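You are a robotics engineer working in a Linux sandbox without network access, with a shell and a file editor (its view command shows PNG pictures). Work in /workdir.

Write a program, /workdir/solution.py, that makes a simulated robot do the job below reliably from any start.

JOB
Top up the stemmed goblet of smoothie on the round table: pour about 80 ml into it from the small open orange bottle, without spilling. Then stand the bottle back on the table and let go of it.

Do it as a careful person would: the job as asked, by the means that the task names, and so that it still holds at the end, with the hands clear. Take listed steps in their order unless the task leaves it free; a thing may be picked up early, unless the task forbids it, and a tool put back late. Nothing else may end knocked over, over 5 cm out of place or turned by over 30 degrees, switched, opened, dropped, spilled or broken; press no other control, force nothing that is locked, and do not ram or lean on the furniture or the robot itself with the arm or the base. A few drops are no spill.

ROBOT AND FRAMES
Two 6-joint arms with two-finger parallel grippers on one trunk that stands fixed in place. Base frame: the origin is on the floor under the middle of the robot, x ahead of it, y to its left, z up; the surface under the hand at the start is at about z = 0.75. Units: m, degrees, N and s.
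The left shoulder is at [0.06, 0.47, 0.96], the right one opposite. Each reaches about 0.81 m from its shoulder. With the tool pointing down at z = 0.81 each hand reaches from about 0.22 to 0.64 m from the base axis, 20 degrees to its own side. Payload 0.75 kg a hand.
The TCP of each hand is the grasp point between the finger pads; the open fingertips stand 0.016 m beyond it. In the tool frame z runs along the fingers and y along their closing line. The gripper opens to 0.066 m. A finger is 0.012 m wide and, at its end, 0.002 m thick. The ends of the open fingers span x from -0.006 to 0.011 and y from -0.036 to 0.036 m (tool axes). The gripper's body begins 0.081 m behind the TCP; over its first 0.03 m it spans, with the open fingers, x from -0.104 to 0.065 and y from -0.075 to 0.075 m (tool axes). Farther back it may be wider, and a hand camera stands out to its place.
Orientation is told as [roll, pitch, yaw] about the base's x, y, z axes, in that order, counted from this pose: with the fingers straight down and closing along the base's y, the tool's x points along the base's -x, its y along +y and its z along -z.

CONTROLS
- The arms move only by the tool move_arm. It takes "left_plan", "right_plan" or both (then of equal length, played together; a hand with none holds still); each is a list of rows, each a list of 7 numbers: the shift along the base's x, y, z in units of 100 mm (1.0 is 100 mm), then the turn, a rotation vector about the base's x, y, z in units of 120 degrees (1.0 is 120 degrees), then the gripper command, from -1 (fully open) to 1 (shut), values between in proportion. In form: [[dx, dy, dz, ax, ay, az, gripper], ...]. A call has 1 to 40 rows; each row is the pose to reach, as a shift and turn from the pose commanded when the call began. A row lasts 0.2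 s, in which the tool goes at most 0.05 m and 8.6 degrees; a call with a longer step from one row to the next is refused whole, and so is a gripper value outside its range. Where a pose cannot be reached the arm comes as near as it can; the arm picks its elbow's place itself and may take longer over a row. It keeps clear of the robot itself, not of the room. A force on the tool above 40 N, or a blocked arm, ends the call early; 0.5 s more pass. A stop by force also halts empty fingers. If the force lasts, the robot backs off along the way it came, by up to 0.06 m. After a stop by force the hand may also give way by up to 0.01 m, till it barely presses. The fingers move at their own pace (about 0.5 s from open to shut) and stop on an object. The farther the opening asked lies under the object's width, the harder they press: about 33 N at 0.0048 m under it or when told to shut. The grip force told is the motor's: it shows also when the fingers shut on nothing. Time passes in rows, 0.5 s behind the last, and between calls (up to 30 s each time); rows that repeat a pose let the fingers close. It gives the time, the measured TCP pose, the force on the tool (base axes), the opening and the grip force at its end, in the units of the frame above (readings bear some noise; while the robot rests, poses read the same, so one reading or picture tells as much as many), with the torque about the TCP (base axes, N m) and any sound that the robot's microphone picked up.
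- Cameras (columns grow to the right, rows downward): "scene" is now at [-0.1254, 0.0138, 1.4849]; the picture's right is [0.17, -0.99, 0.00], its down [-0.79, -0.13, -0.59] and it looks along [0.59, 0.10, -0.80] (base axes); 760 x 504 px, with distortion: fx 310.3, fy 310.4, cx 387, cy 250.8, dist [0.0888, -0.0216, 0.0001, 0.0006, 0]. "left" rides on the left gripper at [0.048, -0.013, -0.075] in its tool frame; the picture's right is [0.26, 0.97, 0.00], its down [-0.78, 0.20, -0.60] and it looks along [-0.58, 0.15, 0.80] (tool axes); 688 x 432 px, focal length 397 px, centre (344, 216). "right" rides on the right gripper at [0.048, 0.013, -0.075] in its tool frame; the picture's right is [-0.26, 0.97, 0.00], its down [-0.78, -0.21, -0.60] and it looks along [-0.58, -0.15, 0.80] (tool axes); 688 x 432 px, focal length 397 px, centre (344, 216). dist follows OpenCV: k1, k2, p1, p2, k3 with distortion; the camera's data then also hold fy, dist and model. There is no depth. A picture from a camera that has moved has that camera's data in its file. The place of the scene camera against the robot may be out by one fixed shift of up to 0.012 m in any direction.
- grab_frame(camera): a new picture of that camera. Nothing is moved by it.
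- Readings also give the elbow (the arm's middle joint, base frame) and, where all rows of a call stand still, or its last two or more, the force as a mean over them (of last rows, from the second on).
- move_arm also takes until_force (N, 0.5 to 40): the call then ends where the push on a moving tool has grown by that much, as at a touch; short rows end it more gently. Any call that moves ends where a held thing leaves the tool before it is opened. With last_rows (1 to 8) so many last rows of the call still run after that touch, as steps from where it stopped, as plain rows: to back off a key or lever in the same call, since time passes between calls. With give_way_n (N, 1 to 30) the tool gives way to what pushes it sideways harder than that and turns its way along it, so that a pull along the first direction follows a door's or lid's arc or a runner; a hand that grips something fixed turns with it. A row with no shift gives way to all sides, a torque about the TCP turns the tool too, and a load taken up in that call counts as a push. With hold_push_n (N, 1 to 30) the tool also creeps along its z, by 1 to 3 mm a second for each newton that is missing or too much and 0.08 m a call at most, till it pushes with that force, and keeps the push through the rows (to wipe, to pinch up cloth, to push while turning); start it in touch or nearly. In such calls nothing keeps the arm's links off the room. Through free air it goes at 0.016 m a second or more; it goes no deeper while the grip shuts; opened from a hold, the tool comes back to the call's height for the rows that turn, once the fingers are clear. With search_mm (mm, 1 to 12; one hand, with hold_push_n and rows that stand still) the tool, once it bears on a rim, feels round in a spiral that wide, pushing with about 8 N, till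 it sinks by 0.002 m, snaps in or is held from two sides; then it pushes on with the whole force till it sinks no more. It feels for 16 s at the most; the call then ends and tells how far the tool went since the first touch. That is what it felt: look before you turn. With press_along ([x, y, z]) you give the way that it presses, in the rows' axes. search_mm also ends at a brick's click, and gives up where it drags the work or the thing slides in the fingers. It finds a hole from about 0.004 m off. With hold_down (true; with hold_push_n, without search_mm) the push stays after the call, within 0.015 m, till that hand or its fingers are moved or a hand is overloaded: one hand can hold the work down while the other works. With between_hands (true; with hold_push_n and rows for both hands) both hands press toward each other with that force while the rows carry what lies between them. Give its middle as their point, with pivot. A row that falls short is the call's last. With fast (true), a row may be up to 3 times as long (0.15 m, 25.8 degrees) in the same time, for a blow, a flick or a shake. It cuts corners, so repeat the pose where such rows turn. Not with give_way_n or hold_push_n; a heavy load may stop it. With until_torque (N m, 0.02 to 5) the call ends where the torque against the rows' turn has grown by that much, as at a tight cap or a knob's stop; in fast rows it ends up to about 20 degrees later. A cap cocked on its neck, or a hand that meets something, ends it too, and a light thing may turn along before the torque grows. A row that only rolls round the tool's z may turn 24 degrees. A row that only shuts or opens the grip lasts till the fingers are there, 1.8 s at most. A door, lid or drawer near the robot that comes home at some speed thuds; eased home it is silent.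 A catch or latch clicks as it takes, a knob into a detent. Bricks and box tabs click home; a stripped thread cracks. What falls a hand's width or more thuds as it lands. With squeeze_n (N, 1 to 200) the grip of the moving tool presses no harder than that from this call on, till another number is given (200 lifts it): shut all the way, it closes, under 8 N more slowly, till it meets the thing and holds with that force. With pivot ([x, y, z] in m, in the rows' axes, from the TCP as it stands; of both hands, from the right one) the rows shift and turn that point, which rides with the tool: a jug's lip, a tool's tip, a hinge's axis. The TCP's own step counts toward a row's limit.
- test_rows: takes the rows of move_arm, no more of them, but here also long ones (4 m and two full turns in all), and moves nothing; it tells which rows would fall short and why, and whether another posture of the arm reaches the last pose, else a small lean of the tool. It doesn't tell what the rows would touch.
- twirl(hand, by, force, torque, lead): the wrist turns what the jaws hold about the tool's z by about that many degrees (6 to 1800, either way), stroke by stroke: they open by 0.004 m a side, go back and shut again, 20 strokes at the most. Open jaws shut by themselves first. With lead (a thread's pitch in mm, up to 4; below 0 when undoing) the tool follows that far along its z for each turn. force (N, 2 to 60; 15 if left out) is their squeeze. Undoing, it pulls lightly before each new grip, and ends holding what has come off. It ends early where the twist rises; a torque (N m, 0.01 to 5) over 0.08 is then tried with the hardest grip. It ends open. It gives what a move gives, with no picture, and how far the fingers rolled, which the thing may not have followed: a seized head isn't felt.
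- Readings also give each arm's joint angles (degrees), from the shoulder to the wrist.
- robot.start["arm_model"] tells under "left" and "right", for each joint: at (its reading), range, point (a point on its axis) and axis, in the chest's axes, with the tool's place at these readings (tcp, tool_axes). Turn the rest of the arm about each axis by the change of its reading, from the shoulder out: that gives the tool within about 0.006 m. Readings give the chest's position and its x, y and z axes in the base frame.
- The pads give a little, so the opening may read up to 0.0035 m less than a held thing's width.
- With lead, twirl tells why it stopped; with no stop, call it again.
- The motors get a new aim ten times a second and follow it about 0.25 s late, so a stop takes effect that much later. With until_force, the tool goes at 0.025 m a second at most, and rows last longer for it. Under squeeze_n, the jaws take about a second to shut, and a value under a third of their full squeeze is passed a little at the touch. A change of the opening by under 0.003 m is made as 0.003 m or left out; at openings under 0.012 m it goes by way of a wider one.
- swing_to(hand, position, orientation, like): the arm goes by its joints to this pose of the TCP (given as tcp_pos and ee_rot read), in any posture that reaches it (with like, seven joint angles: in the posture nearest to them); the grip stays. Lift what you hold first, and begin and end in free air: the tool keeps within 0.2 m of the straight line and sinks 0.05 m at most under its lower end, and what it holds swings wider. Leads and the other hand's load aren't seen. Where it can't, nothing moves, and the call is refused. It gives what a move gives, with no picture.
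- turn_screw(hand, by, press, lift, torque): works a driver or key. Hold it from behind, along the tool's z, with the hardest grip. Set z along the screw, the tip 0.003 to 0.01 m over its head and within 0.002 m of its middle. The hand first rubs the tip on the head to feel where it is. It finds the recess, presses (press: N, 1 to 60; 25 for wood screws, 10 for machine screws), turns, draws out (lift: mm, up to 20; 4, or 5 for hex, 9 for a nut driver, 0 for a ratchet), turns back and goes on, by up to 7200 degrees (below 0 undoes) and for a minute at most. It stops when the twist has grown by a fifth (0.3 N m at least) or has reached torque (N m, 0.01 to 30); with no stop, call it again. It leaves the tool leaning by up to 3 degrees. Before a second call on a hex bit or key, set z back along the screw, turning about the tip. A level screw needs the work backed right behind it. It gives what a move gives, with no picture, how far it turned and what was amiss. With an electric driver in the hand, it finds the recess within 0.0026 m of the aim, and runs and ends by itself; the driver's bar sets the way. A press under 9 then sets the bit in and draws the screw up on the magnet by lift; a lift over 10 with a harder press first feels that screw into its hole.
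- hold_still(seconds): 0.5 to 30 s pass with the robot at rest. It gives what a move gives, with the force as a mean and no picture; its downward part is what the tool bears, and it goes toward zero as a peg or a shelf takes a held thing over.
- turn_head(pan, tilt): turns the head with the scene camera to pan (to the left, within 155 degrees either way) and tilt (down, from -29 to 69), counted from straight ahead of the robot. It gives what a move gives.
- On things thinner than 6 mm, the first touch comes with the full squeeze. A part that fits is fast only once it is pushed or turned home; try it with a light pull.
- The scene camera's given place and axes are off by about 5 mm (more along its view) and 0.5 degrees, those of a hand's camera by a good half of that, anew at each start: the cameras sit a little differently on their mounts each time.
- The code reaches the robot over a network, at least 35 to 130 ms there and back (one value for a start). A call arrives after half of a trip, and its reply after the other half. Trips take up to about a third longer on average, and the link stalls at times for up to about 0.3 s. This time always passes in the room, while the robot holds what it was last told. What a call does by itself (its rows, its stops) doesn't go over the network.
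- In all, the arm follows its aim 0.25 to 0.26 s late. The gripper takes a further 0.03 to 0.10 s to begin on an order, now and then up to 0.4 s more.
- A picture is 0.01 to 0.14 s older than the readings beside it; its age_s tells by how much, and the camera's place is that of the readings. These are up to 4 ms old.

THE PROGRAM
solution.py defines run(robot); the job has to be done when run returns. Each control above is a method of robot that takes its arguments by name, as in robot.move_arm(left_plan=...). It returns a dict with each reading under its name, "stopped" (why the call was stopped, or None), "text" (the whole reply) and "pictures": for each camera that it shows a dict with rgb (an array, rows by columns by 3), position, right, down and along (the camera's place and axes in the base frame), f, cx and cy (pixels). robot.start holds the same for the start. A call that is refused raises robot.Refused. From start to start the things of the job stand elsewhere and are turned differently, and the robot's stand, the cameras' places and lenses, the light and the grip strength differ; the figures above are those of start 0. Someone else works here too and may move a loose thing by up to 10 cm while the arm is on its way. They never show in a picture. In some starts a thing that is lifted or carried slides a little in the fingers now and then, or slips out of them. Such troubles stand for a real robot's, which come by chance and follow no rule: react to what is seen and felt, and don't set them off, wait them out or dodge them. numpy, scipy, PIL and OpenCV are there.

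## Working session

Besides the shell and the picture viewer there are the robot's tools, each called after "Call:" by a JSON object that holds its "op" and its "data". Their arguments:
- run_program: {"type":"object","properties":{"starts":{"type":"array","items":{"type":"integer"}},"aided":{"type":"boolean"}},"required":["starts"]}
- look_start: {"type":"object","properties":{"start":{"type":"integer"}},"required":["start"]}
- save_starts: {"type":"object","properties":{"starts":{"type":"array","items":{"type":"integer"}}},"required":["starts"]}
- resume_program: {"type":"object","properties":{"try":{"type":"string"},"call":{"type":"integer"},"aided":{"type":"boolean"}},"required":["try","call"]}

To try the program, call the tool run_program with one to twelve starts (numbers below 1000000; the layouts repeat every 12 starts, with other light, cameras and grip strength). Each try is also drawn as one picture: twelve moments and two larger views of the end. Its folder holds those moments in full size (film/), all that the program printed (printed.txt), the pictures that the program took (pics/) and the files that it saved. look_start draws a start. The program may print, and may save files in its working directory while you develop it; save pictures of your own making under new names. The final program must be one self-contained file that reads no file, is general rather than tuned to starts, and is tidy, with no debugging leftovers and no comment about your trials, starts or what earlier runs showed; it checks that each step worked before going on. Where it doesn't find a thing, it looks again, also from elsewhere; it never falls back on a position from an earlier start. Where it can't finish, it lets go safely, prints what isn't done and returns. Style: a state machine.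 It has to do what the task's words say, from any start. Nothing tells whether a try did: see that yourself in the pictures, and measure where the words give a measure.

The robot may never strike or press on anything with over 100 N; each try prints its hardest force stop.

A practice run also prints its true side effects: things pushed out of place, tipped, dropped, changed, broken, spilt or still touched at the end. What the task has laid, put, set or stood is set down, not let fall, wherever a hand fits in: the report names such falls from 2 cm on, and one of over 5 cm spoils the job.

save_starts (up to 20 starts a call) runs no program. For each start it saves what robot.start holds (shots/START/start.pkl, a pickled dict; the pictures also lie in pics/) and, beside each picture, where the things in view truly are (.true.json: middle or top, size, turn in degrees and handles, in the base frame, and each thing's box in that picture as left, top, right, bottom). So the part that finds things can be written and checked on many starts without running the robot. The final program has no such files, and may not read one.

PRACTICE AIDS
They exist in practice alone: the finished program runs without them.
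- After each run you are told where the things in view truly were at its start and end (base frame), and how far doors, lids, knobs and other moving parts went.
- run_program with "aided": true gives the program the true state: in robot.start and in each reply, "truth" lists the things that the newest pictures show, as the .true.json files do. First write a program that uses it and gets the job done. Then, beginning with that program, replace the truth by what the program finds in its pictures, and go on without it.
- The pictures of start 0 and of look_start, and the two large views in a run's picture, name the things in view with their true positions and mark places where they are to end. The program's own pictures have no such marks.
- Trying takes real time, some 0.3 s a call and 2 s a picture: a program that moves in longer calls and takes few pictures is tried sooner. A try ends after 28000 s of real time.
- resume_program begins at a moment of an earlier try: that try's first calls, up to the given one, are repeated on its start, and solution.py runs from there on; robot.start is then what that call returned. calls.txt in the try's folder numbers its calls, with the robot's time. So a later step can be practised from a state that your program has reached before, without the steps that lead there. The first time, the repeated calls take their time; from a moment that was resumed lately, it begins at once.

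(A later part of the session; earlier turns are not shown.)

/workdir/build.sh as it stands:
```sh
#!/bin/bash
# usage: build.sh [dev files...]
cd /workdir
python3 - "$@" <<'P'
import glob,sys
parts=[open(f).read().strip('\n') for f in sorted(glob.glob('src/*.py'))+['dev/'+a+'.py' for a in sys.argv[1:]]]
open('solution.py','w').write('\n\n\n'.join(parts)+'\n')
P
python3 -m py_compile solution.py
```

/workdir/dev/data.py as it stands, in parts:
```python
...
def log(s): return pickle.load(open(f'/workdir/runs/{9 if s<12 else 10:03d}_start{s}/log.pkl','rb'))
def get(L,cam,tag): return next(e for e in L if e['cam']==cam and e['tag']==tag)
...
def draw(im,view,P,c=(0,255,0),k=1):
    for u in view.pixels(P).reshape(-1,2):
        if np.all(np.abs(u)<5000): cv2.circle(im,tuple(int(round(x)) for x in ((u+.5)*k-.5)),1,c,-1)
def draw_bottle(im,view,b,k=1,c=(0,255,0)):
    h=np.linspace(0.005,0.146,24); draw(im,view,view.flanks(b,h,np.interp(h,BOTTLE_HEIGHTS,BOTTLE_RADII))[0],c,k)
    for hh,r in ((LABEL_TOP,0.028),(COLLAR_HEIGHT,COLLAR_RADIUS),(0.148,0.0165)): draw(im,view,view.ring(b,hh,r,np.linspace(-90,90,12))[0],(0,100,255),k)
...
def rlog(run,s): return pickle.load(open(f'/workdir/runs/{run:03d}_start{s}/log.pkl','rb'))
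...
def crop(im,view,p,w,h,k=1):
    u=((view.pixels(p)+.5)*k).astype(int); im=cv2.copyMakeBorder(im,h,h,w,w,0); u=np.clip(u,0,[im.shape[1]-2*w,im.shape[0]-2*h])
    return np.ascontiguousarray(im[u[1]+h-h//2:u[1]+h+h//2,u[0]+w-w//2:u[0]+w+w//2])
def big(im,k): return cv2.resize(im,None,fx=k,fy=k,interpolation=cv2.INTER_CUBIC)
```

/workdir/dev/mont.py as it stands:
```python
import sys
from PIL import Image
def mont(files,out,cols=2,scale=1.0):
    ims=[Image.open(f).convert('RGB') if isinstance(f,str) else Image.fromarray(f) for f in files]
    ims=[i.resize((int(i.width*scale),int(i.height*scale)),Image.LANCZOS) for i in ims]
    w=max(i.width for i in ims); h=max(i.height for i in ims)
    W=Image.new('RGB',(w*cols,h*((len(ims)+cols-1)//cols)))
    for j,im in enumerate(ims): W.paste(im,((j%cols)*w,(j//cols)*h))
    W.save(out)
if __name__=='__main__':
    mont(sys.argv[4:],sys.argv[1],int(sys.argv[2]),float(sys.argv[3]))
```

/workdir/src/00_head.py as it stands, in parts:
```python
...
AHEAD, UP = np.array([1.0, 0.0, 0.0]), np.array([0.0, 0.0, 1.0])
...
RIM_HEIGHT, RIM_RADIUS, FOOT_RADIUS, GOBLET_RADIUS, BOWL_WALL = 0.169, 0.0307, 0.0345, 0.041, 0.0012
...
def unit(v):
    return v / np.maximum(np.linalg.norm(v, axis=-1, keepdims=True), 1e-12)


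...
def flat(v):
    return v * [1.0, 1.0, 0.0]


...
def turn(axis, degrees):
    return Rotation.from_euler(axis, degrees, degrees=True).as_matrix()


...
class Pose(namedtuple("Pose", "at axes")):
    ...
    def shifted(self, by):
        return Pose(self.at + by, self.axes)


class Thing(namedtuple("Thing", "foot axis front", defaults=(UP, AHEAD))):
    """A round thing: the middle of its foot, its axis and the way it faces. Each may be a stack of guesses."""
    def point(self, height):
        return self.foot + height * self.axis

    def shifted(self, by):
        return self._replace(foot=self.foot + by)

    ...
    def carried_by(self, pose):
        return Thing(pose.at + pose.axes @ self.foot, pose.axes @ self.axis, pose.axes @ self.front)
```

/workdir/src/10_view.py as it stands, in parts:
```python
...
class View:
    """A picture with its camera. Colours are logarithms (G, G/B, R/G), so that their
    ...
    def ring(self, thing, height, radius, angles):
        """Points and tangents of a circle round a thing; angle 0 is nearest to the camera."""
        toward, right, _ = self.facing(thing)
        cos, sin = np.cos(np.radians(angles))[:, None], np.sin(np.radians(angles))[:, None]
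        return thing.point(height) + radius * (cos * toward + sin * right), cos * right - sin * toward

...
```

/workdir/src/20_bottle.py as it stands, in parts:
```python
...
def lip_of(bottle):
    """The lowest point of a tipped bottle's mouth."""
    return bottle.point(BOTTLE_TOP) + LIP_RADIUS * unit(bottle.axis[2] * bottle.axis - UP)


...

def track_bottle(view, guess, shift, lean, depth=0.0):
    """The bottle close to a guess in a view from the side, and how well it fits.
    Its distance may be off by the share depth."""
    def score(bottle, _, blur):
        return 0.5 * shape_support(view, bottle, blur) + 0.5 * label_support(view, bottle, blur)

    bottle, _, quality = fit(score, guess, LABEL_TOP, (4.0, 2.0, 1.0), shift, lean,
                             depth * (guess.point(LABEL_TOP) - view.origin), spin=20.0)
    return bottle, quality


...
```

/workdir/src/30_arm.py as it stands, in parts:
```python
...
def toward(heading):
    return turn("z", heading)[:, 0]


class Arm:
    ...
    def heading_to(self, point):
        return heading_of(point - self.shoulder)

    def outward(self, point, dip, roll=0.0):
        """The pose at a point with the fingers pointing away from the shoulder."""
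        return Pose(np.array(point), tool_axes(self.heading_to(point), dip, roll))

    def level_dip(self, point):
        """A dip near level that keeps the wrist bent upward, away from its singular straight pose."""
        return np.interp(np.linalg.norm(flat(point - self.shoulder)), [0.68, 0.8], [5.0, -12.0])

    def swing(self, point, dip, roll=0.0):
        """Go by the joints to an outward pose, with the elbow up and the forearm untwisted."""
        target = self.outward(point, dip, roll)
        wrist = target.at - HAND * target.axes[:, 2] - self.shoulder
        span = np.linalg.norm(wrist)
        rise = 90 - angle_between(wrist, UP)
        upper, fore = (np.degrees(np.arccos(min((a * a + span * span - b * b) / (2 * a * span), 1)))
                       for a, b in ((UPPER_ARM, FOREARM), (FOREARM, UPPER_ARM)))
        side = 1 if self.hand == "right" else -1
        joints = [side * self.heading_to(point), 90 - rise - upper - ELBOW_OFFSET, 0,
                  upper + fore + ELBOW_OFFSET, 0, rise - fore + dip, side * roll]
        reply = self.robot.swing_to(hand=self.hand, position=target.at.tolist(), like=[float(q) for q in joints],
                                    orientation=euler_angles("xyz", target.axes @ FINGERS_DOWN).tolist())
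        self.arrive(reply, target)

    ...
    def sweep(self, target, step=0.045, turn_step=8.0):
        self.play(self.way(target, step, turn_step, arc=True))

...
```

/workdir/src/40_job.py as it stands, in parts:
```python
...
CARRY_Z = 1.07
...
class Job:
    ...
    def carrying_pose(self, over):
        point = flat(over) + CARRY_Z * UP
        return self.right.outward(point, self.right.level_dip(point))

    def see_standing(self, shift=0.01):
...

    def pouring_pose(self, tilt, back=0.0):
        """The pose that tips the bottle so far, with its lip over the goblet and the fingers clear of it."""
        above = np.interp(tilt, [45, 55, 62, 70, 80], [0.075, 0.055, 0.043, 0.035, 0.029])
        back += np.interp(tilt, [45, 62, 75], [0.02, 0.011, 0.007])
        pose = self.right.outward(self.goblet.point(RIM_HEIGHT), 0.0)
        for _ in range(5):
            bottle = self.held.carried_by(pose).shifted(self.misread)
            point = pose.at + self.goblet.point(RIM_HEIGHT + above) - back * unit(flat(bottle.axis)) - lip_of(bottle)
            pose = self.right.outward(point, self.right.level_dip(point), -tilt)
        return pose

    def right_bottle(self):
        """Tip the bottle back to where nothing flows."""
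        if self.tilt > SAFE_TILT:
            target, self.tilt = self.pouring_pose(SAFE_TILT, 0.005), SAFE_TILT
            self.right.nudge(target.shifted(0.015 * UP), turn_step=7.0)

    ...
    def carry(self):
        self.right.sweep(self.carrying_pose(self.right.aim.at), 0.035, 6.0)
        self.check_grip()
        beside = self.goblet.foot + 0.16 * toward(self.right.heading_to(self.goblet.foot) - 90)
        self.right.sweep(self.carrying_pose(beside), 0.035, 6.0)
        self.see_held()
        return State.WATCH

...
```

View /workdir/runs/013_start0/film.png

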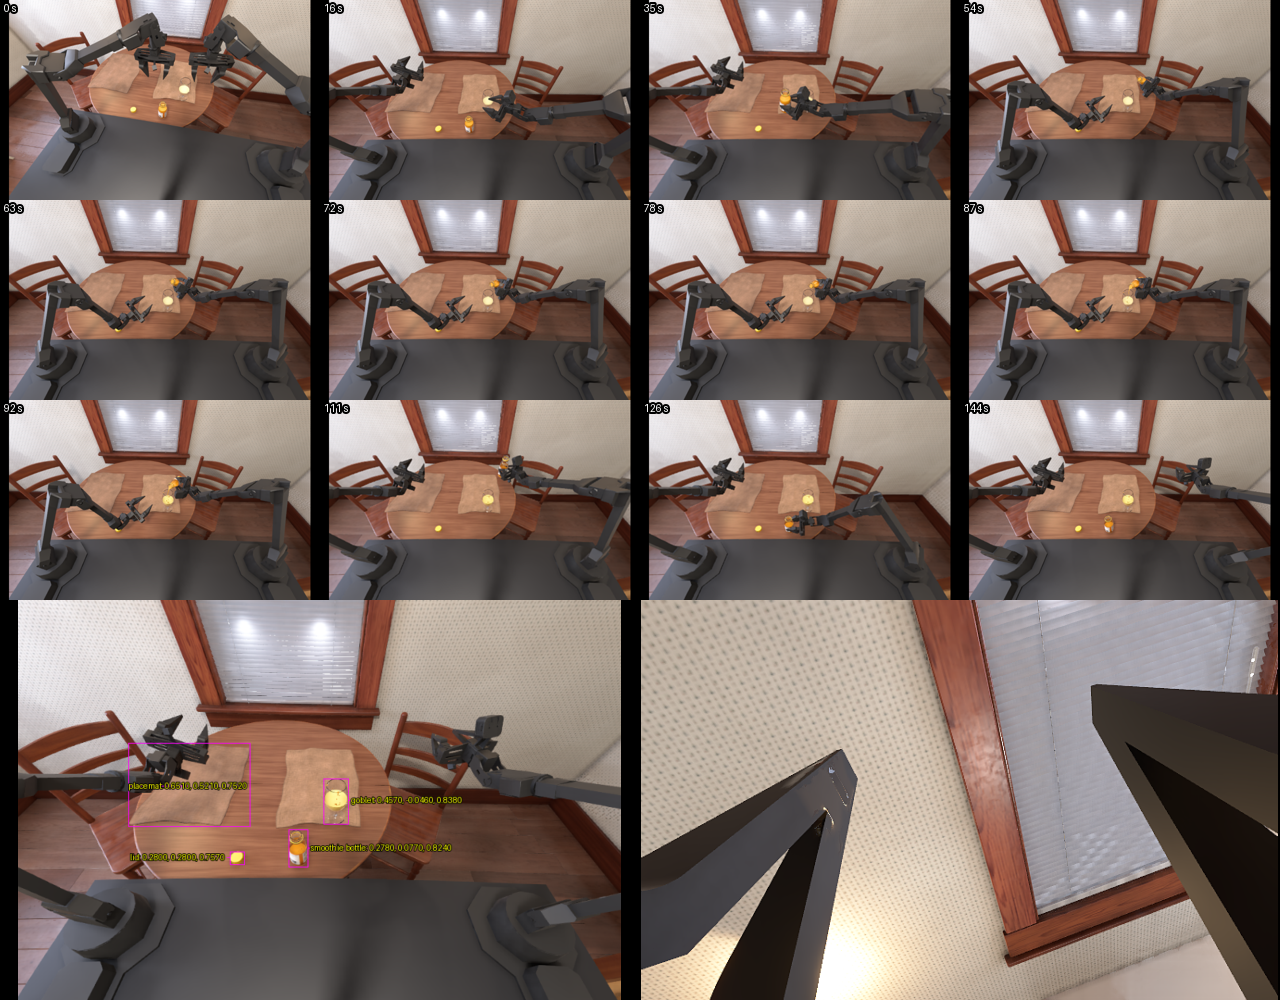

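```bash
cd /workdir/dev; cat > v6.py <<'E'
from data import *
L=rlog(int(sys.argv[1]),int(sys.argv[2])); ims=[]; i2=[]
for i,e in enumerate(L):
    if 'fit_mouth' in e['notes']:
        b,q,cams,guess=e['notes']['fit_mouth']; b=Thing(*b)
        for ee,(o,ax),k,out in ((L[i-1],cams[0],2,ims),(e,cams[1],6,i2)):
            v=View(ee['pic']); v.origin,v.axes=o,ax; im=big(ee['pic']['rgb'],k); draw(im,v,v.ring(b,.1322,.0187,np.arange(0,360,30))[0],(255,0,255),k); draw(im,v,v.ring(Thing(*e['notes']['job']['goblet']),.169,.0307,np.arange(0,360,30))[0],(0,255,0),k); out.append(crop(im,v,b.point(.13)-.02*UP,260,330,k))
n=max(1,len(ims)//6+1)
mont(ims[::n][:6]+i2[::n][:6],'/tmp/a.png',len(ims[::n][:6]),1)
E
python3 v6.py 13 0
```

```text
(no output)
```

View /tmp/a.png

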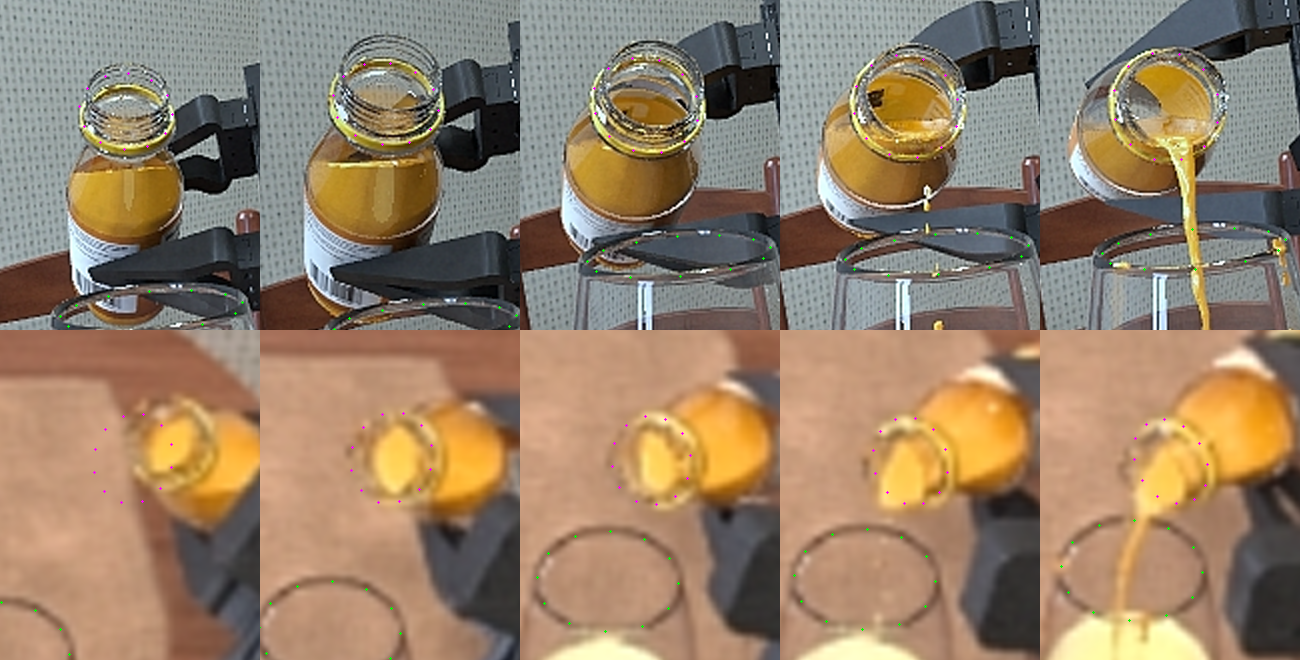

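```bash
cd /workdir && python3 - <<'E'
p='/workdir/src/30_arm.py'; s=open(p).read()
a=s.index('    def level_dip'); b=s.index('    def swing(')
s=s[:a]+'''    def span_to(self, point):
        return np.linalg.norm(flat(point - self.shoulder))

    def right_of(self, point, distance):
        """The point so far to the right of another, on the same arc round the shoulder."""
        return self.shoulder + turn("z", -np.degrees(distance / self.span_to(point))) @ (point - self.shoulder)

'''+s[b:]
open(p,'w').write(s)
p='/workdir/src/40_job.py'; s=open(p).read()
s=s.replace('''        point = flat(over) + CARRY_Z * UP
        return self.right.outward(point, self.right.level_dip(point))
''','''        outward = toward(self.right.heading_to(over)) * min(self.right.span_to(over), 0.74)
        return self.right.outward(flat(self.right.shoulder) + outward + CARRY_Z * UP, 2.0)
''')
a=s.index('    def pouring_pose'); b=s.index('    def right_bottle')
s=s[:a]+'''    def pouring_pose(self, tilt, aside=0.0):
        """The pose that tips the bottle so far, with its lip over the goblet and the fingers clear of it."""
        above = np.interp(tilt, [45, 55, 62, 70, 80], [0.075, 0.055, 0.043, 0.035, 0.029])
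        short = np.interp(tilt, [45, 62, 75], [0.02, 0.011, 0.007])
        pose = self.right.outward(self.goblet.point(RIM_HEIGHT), 0.0, -tilt)
        for _ in range(5):
            bottle = self.held.carried_by(pose).shifted(self.misread)
            point = pose.at + self.goblet.point(RIM_HEIGHT + above) - short * unit(flat(bottle.axis)) - lip_of(bottle)
            dip = np.interp(self.right.span_to(point), [0.72, 0.78], [6.0, 1.0])  # the wrist mustn't straighten
            pose = self.right.outward(point, dip, -tilt)
        return self.right.outward(self.right.right_of(point, aside), dip, -tilt)

'''+s[b:]
s=s.replace('''        beside = self.goblet.foot + 0.16 * toward(self.right.heading_to(self.goblet.foot) - 90)
        self.right.sweep(self.carrying_pose(beside), 0.035, 6.0)''','''        self.right.sweep(self.carrying_pose(self.right.right_of(self.goblet.foot, 0.16)), 0.035, 6.0)''')
open(p,'w').write(s)
E
./build.sh spy trace cheat
```

```text
(no output)
```

Call:
{"op": "run_program", "data": {"starts": [1,2,3,4,5,6,7,8,9,10,11,20], "aided": true}}

```text
start 1: the program ran to its end; ended at 171 s after 157 calls; force stops 0; side effects: none; picture: runs/014_start1/film.png
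truly, at the start (base frame, m): smoothie bottle middle [0.346, 0.039, 0.824], turned 55.0 degrees; goblet middle [0.655, -0.119, 0.837], turned 84.0 degrees; lid middle [0.38, 0.23, 0.757], turned -90.0 degrees
truly, at the end (base frame, m): smoothie bottle middle [0.348, 0.044, 0.824], turned 55.0 degrees; goblet middle [0.655, -0.119, 0.837], turned 84.0 degrees; lid middle [0.38, 0.23, 0.757], turned -90.0 degrees; placemat middle [0.751, 0.47, 0.752], its own corners [[0.515, 0.639, 0.753], [0.509, 0.323, 0.755], [0.972, 0.311, 0.756], [0.978, 0.627, 0.751]], 100% lying open
Poured about 76 ml.

start 2: the program ran to its end; ended at 161 s after 155 calls; force stops 0; side effects: none; picture: runs/014_start2/film.png
truly, at the start (base frame, m): smoothie bottle middle [0.312, -0.076, 0.824], turned -94.0 degrees; goblet middle [0.526, -0.167, 0.837], turned 176.0 degrees
truly, at the end (base frame, m): smoothie bottle middle [0.314, -0.074, 0.824], turned -94.0 degrees; goblet middle [0.526, -0.167, 0.837], turned 176.0 degrees; placemat middle [0.651, 0.42, 0.752], its own corners [[0.415, 0.589, 0.753], [0.409, 0.273, 0.755], [0.872, 0.261, 0.756], [0.878, 0.577, 0.751]], 100% lying open
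Poured about 81 ml.

start 3: the program ran to its end; ended at 185 s after 188 calls; force stops 0; side effects: none; picture: runs/014_start3/film.png
truly, at the start (base frame, m): smoothie bottle middle [0.351, -0.075, 0.824], turned 43.0 degrees; goblet middle [0.654, -0.142, 0.837], turned 84.0 degrees; lid middle [0.28, 0.18, 0.757], turned -90.0 degrees
truly, at the end (base frame, m): smoothie bottle middle [0.347, -0.08, 0.824], turned 46.0 degrees; goblet middle [0.654, -0.142, 0.837], turned 84.0 degrees; placemat middle [0.651, 0.42, 0.752], its own corners [[0.415, 0.589, 0.753], [0.409, 0.273, 0.755], [0.872, 0.261, 0.756], [0.878, 0.577, 0.751]], 100% lying open; lid middle [0.28, 0.18, 0.757], turned -90.0 degrees
Poured about 80 ml.

start 4: the program ran to its end; ended at 159 s after 152 calls; force stops 0; side effects: none; picture: runs/014_start4/film.png
truly, at the start (base frame, m): smoothie bottle middle [0.345, 0.03, 0.824], turned -98.0 degrees; goblet middle [0.687, -0.172, 0.837], turned -106.0 degrees; lid middle [0.33, 0.18, 0.757], turned -90.0 degrees
truly, at the end (base frame, m): smoothie bottle middle [0.344, 0.031, 0.824], turned -98.0 degrees; goblet middle [0.687, -0.172, 0.837], turned -106.0 degrees; placemat middle [0.701, 0.421, 0.752], its own corners [[0.465, 0.589, 0.753], [0.459, 0.273, 0.755], [0.922, 0.262, 0.756], [0.928, 0.577, 0.751]], 100% lying open; lid middle [0.33, 0.18, 0.757], turned -90.0 degrees
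Poured about 81 ml.

start 5: the program ran to its end; ended at 73 s after 51 calls; force stops 0; side effects: bottle mango is still touched; picture: runs/014_start5/film.png
truly, at the start (base frame, m): smoothie bottle middle [0.261, -0.064, 0.824], turned -139.0 degrees; goblet middle [0.516, -0.091, 0.837], turned 155.0 degrees; lid middle [0.28, 0.18, 0.757], turned -90.0 degrees
truly, at the end (base frame, m): smoothie bottle middle [0.295, -0.056, 0.824], turned -143.0 degrees; goblet middle [0.516, -0.091, 0.837], turned 155.0 degrees; lid middle [0.28, 0.18, 0.757], turned -90.0 degrees; placemat middle [0.645, -0.085, 0.752], its own corners [[0.401, 0.072, 0.752], [0.41, -0.243, 0.752], [0.873, -0.234, 0.753], [0.864, 0.081, 0.752]], 100% lying open; placemat middle [0.651, 0.421, 0.752], its own corners [[0.415, 0.589, 0.753], [0.409, 0.273, 0.755], [0.872, 0.262, 0.756], [0.878, 0.577, 0.751]], 100% lying open
GRASP: the bottle isn't where it was
Poured about 0 ml.
Not done: the goblet should have got 80 ml.
Not done: the bottle wasn't seen standing free on the table.

start 6: the program ran to its end; ended at 166 s after 170 calls; force stops 0; side effects: none; picture: runs/014_start6/film.png
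truly, at the start (base frame, m): smoothie bottle middle [0.384, 0.001, 0.824], turned 26.0 degrees; goblet middle [0.667, -0.091, 0.837], turned 66.0 degrees; lid middle [0.38, 0.23, 0.757], turned -90.0 degrees
truly, at the end (base frame, m): smoothie bottle middle [0.386, 0.005, 0.824], turned 26.0 degrees; goblet middle [0.667, -0.091, 0.837], turned 66.0 degrees; lid middle [0.38, 0.23, 0.757], turned -90.0 degrees; placemat middle [0.751, 0.47, 0.752], its own corners [[0.515, 0.639, 0.753], [0.509, 0.323, 0.755], [0.972, 0.311, 0.756], [0.978, 0.627, 0.751]], 100% lying open
Poured about 80 ml.

start 7: the program ran to its end; ended at 155 s after 157 calls; force stops 0; side effects: none; picture: runs/014_start7/film.png
truly, at the start (base frame, m): smoothie bottle middle [0.326, -0.051, 0.824], turned -112.0 degrees; goblet middle [0.566, 0.025, 0.838], turned 37.0 degrees; lid middle [0.28, 0.23, 0.757], turned -90.0 degrees
truly, at the end (base frame, m): smoothie bottle middle [0.326, -0.051, 0.824], turned -111.0 degrees; goblet middle [0.566, 0.025, 0.838], turned 37.0 degrees; placemat middle [0.651, 0.471, 0.752], its own corners [[0.415, 0.639, 0.753], [0.409, 0.323, 0.755], [0.872, 0.312, 0.756], [0.878, 0.627, 0.751]], 100% lying open; lid middle [0.28, 0.23, 0.757], turned -90.0 degrees
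Poured about 83 ml.

start 8: the program ran to its end; ended at 116 s after 85 calls; force stops 1, the hardest at 40 N; side effects: bottle mango tipped; bottle mango is still touched; goblet right is still touched; picture: runs/014_start8/film.png
truly, at the start (base frame, m): smoothie bottle middle [0.217, 0.135, 0.824], turned -8.0 degrees; goblet middle [0.591, 0.029, 0.837], turned -74.0 degrees; lid middle [0.28, 0.28, 0.757], turned -90.0 degrees
truly, at the end (base frame, m): smoothie bottle middle [0.67, -0.012, 0.936], turned -72.0 degrees; goblet middle [0.587, 0.039, 0.838], turned -79.0 degrees; placemat middle [0.645, 0.015, 0.752], its own corners [[0.401, 0.172, 0.752], [0.41, -0.144, 0.752], [0.873, -0.135, 0.753], [0.864, 0.181, 0.752]], 100% lying open; lid middle [0.28, 0.28, 0.757], turned -90.0 degrees
!! line_up move_arm stopped in row 2 (right hand): the force on the tool passed its limit at 40 N (the readings are from after the stop); the commanded pose is now the measured one []
LINE_UP: the right arm didn't get there: stopped in row 2 (right hand): the force on the tool passed its limit at 40 N (the readings are from after the stop); the commanded pose is now the measured one
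Poured about 1 ml.
Not done: the goblet should have got 80 ml.
Not done: the bottle wasn't seen standing free on the table.

start 9: the program ran to its end; ended at 168 s after 162 calls; force stops 0; side effects: none; picture: runs/014_start9/film.png
truly, at the start (base frame, m): smoothie bottle middle [0.412, -0.03, 0.824], turned 164.0 degrees; goblet middle [0.604, -0.041, 0.837], turned 12.0 degrees; lid middle [0.38, 0.18, 0.757], turned -90.0 degrees
truly, at the end (base frame, m): smoothie bottle middle [0.412, -0.033, 0.824], turned 163.0 degrees; goblet middle [0.604, -0.041, 0.837], turned 12.0 degrees; placemat middle [0.751, 0.42, 0.752], its own corners [[0.515, 0.589, 0.753], [0.509, 0.273, 0.755], [0.972, 0.261, 0.756], [0.978, 0.577, 0.751]], 100% lying open; lid middle [0.38, 0.18, 0.757], turned -90.0 degrees
Poured about 77 ml.

start 10: the program ran to its end; ended at 36 s after 23 calls; force stops 0; side effects: bottle mango tipped; spilled 103 ml or g; spilled 5 ml, which were soaked up; something was spilt; picture: runs/014_start10/film.png
truly, at the start (base frame, m): smoothie bottle middle [0.406, 0.0, 0.824], turned -131.0 degrees; goblet middle [0.569, 0.04, 0.838], turned -142.0 degrees; lid middle [0.38, 0.28, 0.757], turned -90.0 degrees
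truly, at the end (base frame, m): smoothie bottle middle [0.491, -0.028, 0.777], turned 6.0 degrees; goblet middle [0.569, 0.04, 0.838], turned -142.0 degrees; lid middle [0.38, 0.28, 0.757], turned -90.0 degrees; placemat middle [0.742, 0.015, 0.752], its own corners [[0.499, 0.167, 0.752], [0.506, -0.138, 0.752], [0.969, -0.135, 0.753], [0.961, 0.181, 0.752]], 100% lying open; placemat middle [0.751, 0.521, 0.752], its own corners [[0.515, 0.689, 0.753], [0.509, 0.373, 0.755], [0.972, 0.362, 0.756], [0.978, 0.677, 0.751]], 100% lying open
!! carry move_arm stopped in row 8 (right hand): the held thing left the tool; the commanded pose is now the measured one []
CARRY: the right arm didn't get there: stopped in row 8 (right hand): the held thing left the tool; the commanded pose is now the measured one
Poured about 0 ml.
Not done: the goblet should have got 80 ml.
Not done: the bottle wasn't seen standing free on the table.

start 11: the program ran to its end; ended at 156 s after 160 calls; force stops 0; side effects: none; picture: runs/014_start11/film.png
truly, at the start (base frame, m): smoothie bottle middle [0.328, -0.039, 0.824], turned -19.0 degrees; goblet middle [0.491, -0.102, 0.837], turned -152.0 degrees; placemat middle [0.651, 0.471, 0.752], its own corners [[0.415, 0.639, 0.753], [0.409, 0.323, 0.755], [0.872, 0.312, 0.756], [0.878, 0.627, 0.751]], 100% lying open; lid middle [0.28, 0.23, 0.757], turned -90.0 degrees
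truly, at the end (base frame, m): smoothie bottle middle [0.329, -0.035, 0.824], turned -20.0 degrees; goblet middle [0.491, -0.102, 0.837], turned -152.0 degrees; placemat middle [0.651, 0.471, 0.752], its own corners [[0.415, 0.639, 0.753], [0.409, 0.323, 0.755], [0.872, 0.312, 0.756], [0.878, 0.627, 0.751]], 100% lying open; lid middle [0.28, 0.23, 0.757], turned -90.0 degrees
Poured about 83 ml.

start 20: the program ran to its end; ended at 231 s after 220 calls; force stops 0; side effects: none; picture: runs/014_start20/film.png
truly, at the start (base frame, m): smoothie bottle middle [0.217, 0.135, 0.824], turned -8.0 degrees; goblet middle [0.591, 0.029, 0.837], turned -74.0 degrees; lid middle [0.28, 0.28, 0.757], turned -90.0 degrees
truly, at the end (base frame, m): smoothie bottle middle [0.285, 0.143, 0.824], turned -13.0 degrees; goblet middle [0.591, 0.031, 0.837], turned -74.0 degrees; placemat middle [0.651, 0.52, 0.752], its own corners [[0.415, 0.689, 0.753], [0.409, 0.373, 0.755], [0.872, 0.361, 0.756], [0.878, 0.677, 0.751]], 100% lying open; lid middle [0.28, 0.28, 0.757], turned -90.0 degrees
Poured about 81 ml.
```

```bash
cd /workdir; (tail -n 12 runs/014_start10/trace.txt; tail -n 8 runs/014_start5/trace.txt;  tail -n 14 runs/014_start8/trace.txt; grep -A32 line_up runs/014_start20/trace.txt | grep lip) | tr -s ' '; cat > dev/calls.py <<'E'
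from data import *
C=pickle.load(open(f'/workdir/runs/{int(sys.argv[1]):03d}_start{sys.argv[2]}/calls.pkl','rb'))
for tag,name,kw,r in C:
    if tag in sys.argv[3:] and 'right_plan' in kw:
        print(tag,r['clock'],len(kw['right_plan']),'d',np.array(kw['right_plan'][-1][:3])*100,'p',np.array(r['right_tcp_pos'])*1000,'F',r['right_force'],'q',np.array(r['right_joint angles'])[[0,1,3,4,5,6]],r['right_opening'],r['right_finger_force'])
E
cd dev; (python3 calls.py 14 10 lift carry; python3 calls.py 14 8 line_up;  python3 calls.py 14 1 set_down let_go) | tr -s ' '
```

```text
 q [0.56, 0.56, 0.42] [398. 11. 750.] [562. 52. 752.] [363. 284. 750.]
== reach 11.3
 q [0.62, 0.49, 0.53, 0.4, 0.53] 54.904183212973884 (0.042, 0.06)
== grasp 18.3
 stand [389.1 14.4 817.3] [-1.5 -0.1] tool [-15.3 0.3 60.7] [0.51] ([0.406, 0.0, 0.824], 0)
 stand [389.3 12.9 816.3] [-2. -0.4] tool [-5.4 -1.1 26.7] [0.46] ([0.406, 0.0, 0.824], 0)
 stand [390.1 11.6 816.1] [-2. -0.3] tool [ 1.3 -1.9 -4.1] [0.4] ([0.406, 0.0, 0.824], 0)
 stand [392.2 14.7 818.4] [-1.9 -0.3] tool [-1.8 -1. -2. ] [0.36] ([0.406, 0.001, 0.824], 0)
== lift 29.6
 held [-2.2 -1. -1.8] [ -0.1 -14.3] [0.36] 0.0476 ([0.406, 0.001, 0.858], 1)
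== carry 32.6
== recover 35.9
== reach 54.3
 q [0.62, 0.54, 0.53, 0.46, 0.55] 88.764519944303 (0.042, 0.06)
== grasp 62.2
 stand [292.7 -52.6 799.3] [-0.5 2.7] tool [-18.6 1.9 64.4] [0.49] ([0.297, -0.056, 0.824], 0)
 stand [293.3 -51.4 801.5] [-0.4 3. ] tool [-9.4 0.3 28.1] [0.47] ([0.297, -0.056, 0.824], 0)
 stand [294.7 -52.2 802.2] [-0.5 3. ] tool [ 1.6 -2.6 -3.7] [0.35] ([0.297, -0.056, 0.824], 0)
 stand [293.4 -49. 805.1] [-0.3 2.8] tool [-2.2 -1.2 -2.3] [0.3] ([0.295, -0.056, 0.824], 0)
== recover 72.7
 stand [257.8 149.2 804.1] [-2.9 1.9] tool [-0.7 -1.3 -3.5] [0.41] ([0.268, 0.143, 0.824], 0)
 stand [256.3 153.3 807.6] [-3.2 -0.8] tool [-5.3 -0.1 -1. ] [0.32] ([0.266, 0.144, 0.824], 0)
== lift 83.8
 held [-13.3 1.8 -1.9] [ 3.4 -15.2] [0.24] 0.045 ([0.265, 0.142, 0.844], 8)
== carry 86.8
 held [-16.7 -2.5 0.4] [ 3.1 -16.3] [0.17] 0.0442 ([0.677, -0.118, 1.051], 20)
== watch 96.8
 q [0.55, 0.49, 0.49, 0.39] 89.4
== line_up 104.7
 held [-21.8 -8. 3.7] [ 0.4 -18.2] [0.21] 0.0442 ([0.697, -0.11, 0.918], 46)
 lip t 109.5 tilt 45.0 46.0 ml 1.3 seen [-83. 40.7 57.3] true [-105.5 41.3 35.9] mis [-6. 30.1 -9.5] [[-0.02, 0.1]]
 lip t 113.4 tilt 45.0 47.6 ml 1.3 seen [-27.3 -6.5 85. ] true [-43.5 -1.4 73.6] mis [ -9.9 25.1 -19.7] [[-0.04, -0.02]]
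 q [0.4, 0.4] 89.7
== recover 115.9
 lip t 115.6 tilt 45.0 47.4 ml 0.0 seen [-74.7 37.7 56.5] true [-75.7 39.2 60.3] mis [-0.1 28.7 -0.6] [[0.32, -0.02]]
 lip t 119.1 tilt 45.0 49.6 ml 0.0 seen [-37.6 -0.9 70.4] true [-41.4 0.7 74.1] mis [ 5.7 26.4 -0.2] [[0.36, 0.09]]
 lip t 124.3 tilt 45.0 49.2 ml 0.0 seen [-15.7 -3.5 71.9] true [-20.8 1. 75.2] mis [ 5.1 25. 0.4] [[0.36, 0.03]]
 lip t 126.7 tilt 49.0 53.1 ml 0.0 seen [-14.7 -4. 69.5] true [-18.7 0.3 71.6] mis [ 4.7 25.8 0.7] [[0.36, 0.03]]
 lip t 129.0 tilt 53.0 56.5 ml 0.0 seen [-10.7 -3.8 55.8] true [-16.2 0.9 58.1] mis [ 4.6 25.2 2.9] [[0.36, -0.0]]
 lip t 131.5 tilt 57.0 60.5 ml 0.0 seen [-6.9 -4.4 54.1] true [-11.7 0.9 56.6] mis [ 4.2 24.1 5.5] [[0.33, -0.02]]
 lip t 133.6 tilt 59.0 62.2 ml 0.0 seen [-7.4 -5.3 50.6] true [-11.6 -0.5 52.9] mis [ 3.7 25.3 3.6] [[0.33, -0.04]]
 lip t 135.7 tilt 61.0 64.0 ml -0.4 seen [-8.1 -4.5 43.8] true [-11.5 1.7 44.4] mis [ 2.9 24.9 4.1] [[0.28, 0.02]]
 lip t 137.8 tilt 63.0 65.4 ml 0.0 seen [-7.8 -5.2 41.6] true [-10.2 -0.2 42.9] mis [ 2.3 25.8 4.4] [[0.29, 0.01]]
 lip t 139.9 tilt 65.0 66.6 ml -0.4 seen [-4.7 -6.3 40.2] true [-9.8 -1.7 41.6] mis [ 4.8 25.8 5. ] [[0.27, -0.05]]
 lip t 142.2 tilt 67.0 69.5 ml 0.0 seen [-4.9 -4.5 32.7] true [-10.3 1.2 34.1] mis [ 4. 24.8 6.2] [[0.28, 0.02]]
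 lip t 144.4 tilt 69.0 71.1 ml 0.0 seen [-5.8 -4.4 30.6] true [-8.9 2. 32.5] mis [ 2.3 25.3 5.6] [[0.25, 0.08]]
 lip t 146.5 tilt 71.0 73.5 ml -0.8 seen [-4.8 -5. 28.9] true [-8.4 0.5 29.6] mis [ 3. 24.7 7.2] [[0.24, 0.05]]
 lip t 149.7 tilt 73.0 75.6 ml -0.8 seen [-2.3 -7.2 31.4] true [-7.5 -2. 32. ] mis [ 5.1 25. 8.3] [[0.26, 0.08]]
 lip t 152.9 tilt 75.0 76.9 ml -0.8 seen [-0.4 -5.4 32.7] true [-7. -0.5 32.3] mis [ 6.1 25.2 6.7] [[0.3, 0.01]]
 lip t 155.3 tilt 77.0 78.2 ml -0.4 seen [-0.3 -5.4 33.1] true [-6.1 -0.1 33. ] mis [ 6. 25.1 7.2] [[0.32, -0.06]]
lift 31.4 3 d [ 0. 0. 35.] p [390.9 14.7 825.5] F [5.7, 10.6, -16.6] q [ 56.3 43. 108. 2.4 -46.2 -2.6] 0.0476 30.6
lift 32.6 3 d [ 1.4 1.9 25.7] p [392.8 17.2 850.2] F [6.4, 11.8, -14.4] q [ 56.2 40.4 108.4 2.2 -46.3 -2.7] 0.0476 30.3
carry 35.9 9 d [ 0. 0. 187.1] p [ 396.9 22.1 1028.9] F [1.4, 0.3, 1.4] q [ 55.6 19.1 106.8 -0.3 -30.5 0.2] 0.0 21.3
line_up 109.5 15 d [ 18.6 14.8 -134.3] p [703.1 -88.8 916.2] F [-22.5, -14.5, 4.0] q [ 30.7 56.6 61.1 0.2 -22.1 -45.2] 0.0442 28.9
line_up 113.4 8 d [-13.6 86.3 41.2] p [691.5 -1.7 955.8] F [-30.6, -22.6, 2.4] q [ 36.6 64.4 40.3 0.8 -13.7 -45.7] 0.0445 29.5
line_up 115.0 2 d [-19.5 12.5 1.6] p [674.5 9.4 928.8] F [29.7, 23.0, -10.3] q [ 37.9 64.3 44.7 -0.4 -15.8 -44.8] 0.0442 29.1
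line_up 115.9 3 d [-2.5 1.4 28.6] p [673.8 10. 935. ] F [0.0, 0.0, 1.7] q [ 38. 63.6 45. -1. -15.9 -44.2] 0.0442 28.9
set_down 145.3 13 d [ -9.9 23.3 -216.4] p [338.1 47.7 843.4] F [-6.8, -9.2, 6.2] q [ 58.2 38.4 107.4 -17.5 -37.2 12.6] 0.0483 25.0
set_down 147.3 2 d [ 1.4 5.5 -15.6] p [340.5 53.2 827.4] F [-5.6, -8.8, 7.7] q [ 58.2 42. 105.4 -16.7 -40.2 12. ] 0.0483 25.6
set_down 148.1 1 d [ 0. 0. -5.] p [340.6 53.2 822.6] F [-5.5, -9.0, 7.3] q [ 58.2 42.8 105.3 -16.4 -40.8 11.8] 0.0483 25.2
set_down 149.0 1 d [ 0. 0. -5.] p [340.4 52.8 817.5] F [-5.0, -8.9, 6.8] q [ 58.2 43.7 105.1 -16.2 -41.4 11.5] 0.0483 24.9
set_down 149.8 1 d [ 0. 0. -5.] p [340.7 53.8 812.1] F [-4.6, -9.0, 7.4] q [ 58.3 44.6 104.6 -16. -41.9 11.2] 0.0483 25.2
set_down 150.6 1 d [ 0. 0. -5.] p [340.3 53.4 807.5] F [-3.8, -9.1, 7.3] q [ 58.3 45.3 104.4 -15.9 -42.4 11. ] 0.0483 25.2
set_down 151.5 1 d [ 0. 0. -5.] p [340.5 53.6 802.5] F [-5.2, -9.5, 7.2] q [ 58.3 46.1 104.1 -15.7 -42.7 10.8] 0.0483 25.1
set_down 152.3 1 d [ 0. 0. -5.] p [340.6 54. 799.7] F [-4.9, -9.2, 8.1] q [ 58.3 46.8 103.8 -15.6 -43.5 10.6] 0.0483 25.4
set_down 153.1 1 d [ 0. 0. -5.] p [341.5 56.1 799.5] F [-5.0, -10.3, 11.7] q [ 58.3 47.3 103.3 -15.4 -44.1 10.5] 0.0483 25.5
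set_down 154.0 1 d [ 0. 0. -5.] p [342.2 57.6 799.4] F [-5.0, -10.2, 13.8] q [ 58.3 47.8 102.9 -15.3 -44.8 10.4] 0.0483 25.5
let_go 154.8 1 d [0. 0. 6.] p [342.2 57.6 799.4] F [1.0, -0.1, 4.5] q [ 58.3 47.8 102.8 -15.3 -44.8 10.4] 0.0483 25.6
let_go 156.6 5 d [0. 0. 0.] p [340.5 57.4 797. ] F [-1.2, -0.3, 3.6] q [ 58.2 47.8 102.9 -16.3 -44.3 10.9] 0.0659 0.0
let_go 158.8 3 d [-10.1 -31.8 6.1] p [327.4 22.4 784.7] F [5.9, 8.9, -11.2] q [ 57.4 46.3 111. -15.4 -49.5 9.4] 0.0659 0.0
let_go 159.8 2 d [ 3. 3.2 18.4] p [331.4 25.5 802.7] F [4.5, 8.6, -11.8] q [ 57.2 44.4 111.2 -15.3 -49.7 9.3] 0.0659 0.2
let_go 161.4 4 d [-14. -34.2 7. ] p [317.4 -6.3 813.7] F [3.3, 7.8, -12.8] q [ 56.3 38.2 119.6 -16.7 -48.7 9.4] 0.0659 0.0
let_go 163.0 5 d [-14.8 -43.8 21.8] p [303.2 -49.3 840.3] F [5.0, 8.3, -11.1] q [ 54.3 24.1 127.2 -28. -31. 18.7] 0.0659 0.1
```

View /workdir/runs/014_start10/film.png

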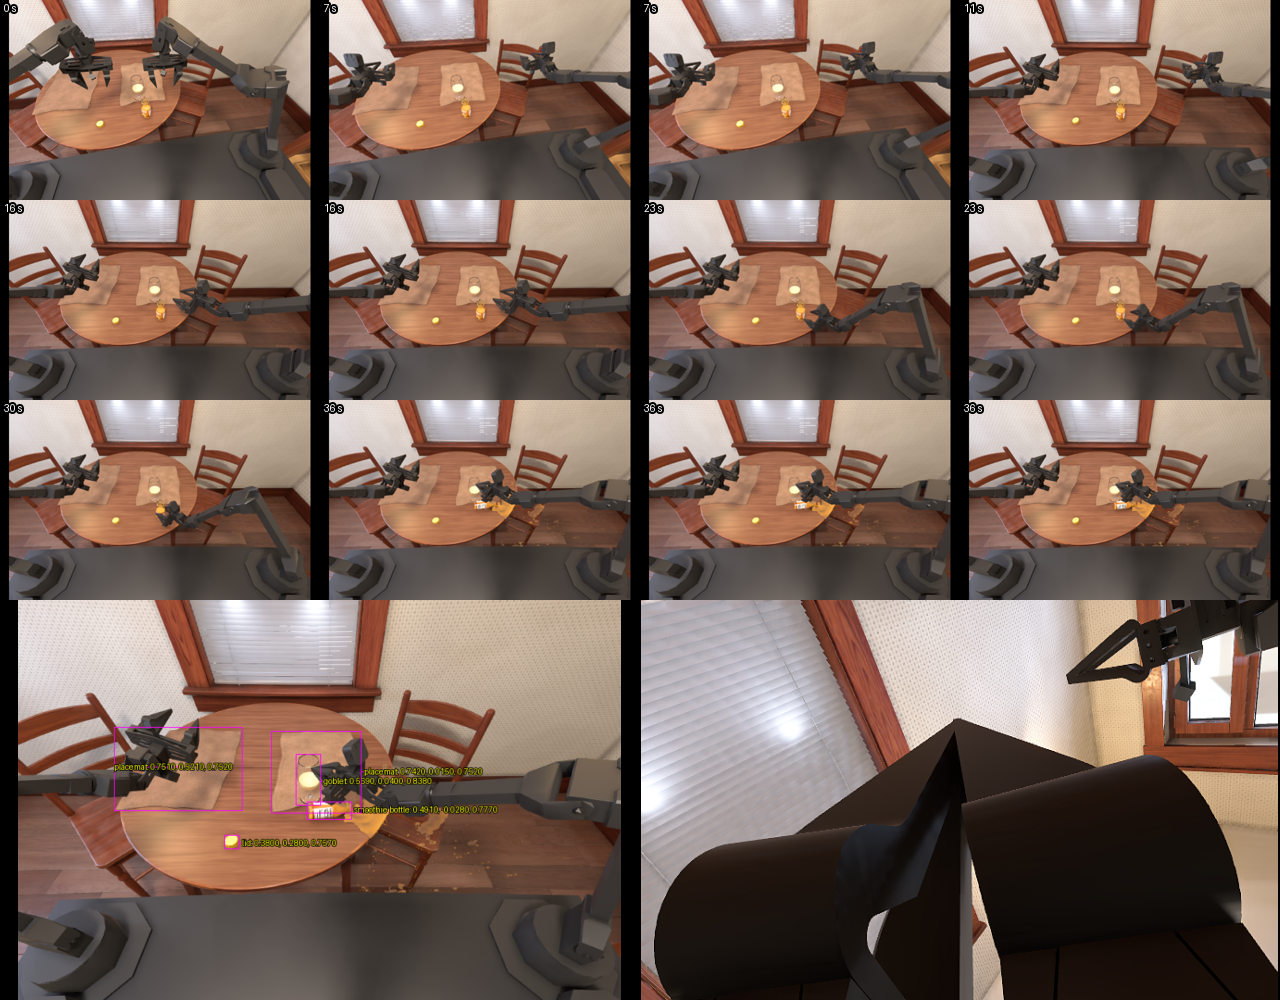

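```bash
cd /workdir/dev; cat > h1.py <<'E'
from data import *
import re,os
for d in sorted(glob.glob(f'/workdir/runs/{int(sys.argv[1]):03d}_*'),key=lambda d:int(d.split('start')[1])):
    L=pickle.load(open(d+'/log.pkl','rb')); rows=[]
    for e in L:
        j=e['notes'].get('job')
        if e['cam']=='right' and j and j['held'] and 'track_bottle' in e['notes'] and e['r']['right_opening']>0.04:
            h=Thing(*j['held']); rows.append([*h.point(.058)*1000,*np.degrees(h.axis[1:]),e['notes']['track_bottle'][1]*100,e['r']['right_opening']*1000,e['r']['right_finger_force'],np.degrees(np.arctan2(h.front[1],h.front[2]))])
    if rows: r=np.array(rows); print(d.split('start')[1],np.median(r,0),'ptp',np.ptp(r,axis=0))
E
python3 h1.py 14 | tr -s ' '; cat > v7.py <<'E'
from data import *
ims=[]
for run,s,tags in eval(sys.argv[1]):
  for e in rlog(run,s):
    if e['cam']=='right' and e['tag'] in tags and 'track_bottle' in e['notes'] and e['r']['right_opening']<0.06:
        b,q,cams,g=e['notes']['track_bottle']; v=View(e['pic']); v.origin=cams[0][0]; im=e['pic']['rgb'].copy(); draw_bottle(im,v,Thing(*b)); cv2.putText(im,f"{s} {e['tag']} {q:.2f}",(5,25),0,.8,(0,255,0),2); ims.append(im)
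mont(ims,'/tmp/a.png',4,0.58)
E
python3 v7.py "[(14,8,('grasp','lift','carry','line_up')),(14,10,('grasp','lift')),(14,20,('grasp','set_down'))]"
```

```text
1 [ -2. -1.5 -3.5 -0.9 -13.7 36.9 48.3 25.2 -12.7] ptp [6.8 2.2 1.6 2.2 3.6 6.5 0. 0.9 1. ]
2 [ -4.3 -1.4 -0.1 0.2 -15. 35.1 47.6 31. -172.8] ptp [8.5 2.3 4.2 1.4 4. 2.8 0. 1.4 2.6]
3 [ 4.7 -0.7 -5.7 -0.6 -18.3 38.1 48. 19.4 -22.2] ptp [12. 2.5 6.4 2.6 8.7 6.8 3.6 4.5 8.4]
4 [ -1.4 -0.6 -2. 0.5 -15.2 36.5 48.6 32.5 -169.8] ptp [6.9 1.7 2. 1. 2.1 5.1 0.1 1.3 1.3]
5 [ 68.9 1.7 37.4 -0.3 -28.7 46.5 65.9 0.1 38.6] ptp [0. 0. 0. 0. 0. 0. 0. 0. 0.]
6 [ -2.6 -0.6 0.1 -0.5 -13.5 39.8 48.6 32.7 -30.4] ptp [5.4 1. 2. 0.8 1.5 3.7 0. 1.4 1.1]
7 [ -0.9 -0.6 -3.3 -0.2 -15.7 35.2 49.5 25.7 171.1] ptp [6. 2.5 2.5 1.4 2.7 4.9 0. 1.7 4.8]
8 [-13.3 -0.1 0.4 1.2 -16.3 23.6 45. 29.4 -88.2] ptp [91.3 9.8 37. 3.4 13.4 33.1 21.8 31.8 22.4]
9 [ -2. -0.4 -2.2 -0.3 -13.2 39.5 48. 32.6 105.1] ptp [4.2 1.5 1.4 0.7 1.2 4.6 0.2 0.9 1.2]
10 [ -2. -1. -1.9 -0. -14. 36.1 47.8 30.6 178.2] ptp [0.5 0. 0.2 0.2 0.7 0.8 0.3 0.6 0.1]
11 [ 0.8 -1.2 -6.5 0.2 -16.4 35.1 47.4 27.4 -100.3] ptp [ 9.6 1.4 7.2 4.8 4.3 3.5 1.6 5.9 18.8]
20 [ -4.7 -0.1 -2.6 2.1 -17.2 36.1 45. 30.4 -103.4] ptp [74.9 2.4 39.3 2.7 13.4 19.9 21. 31.2 16.6]
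```

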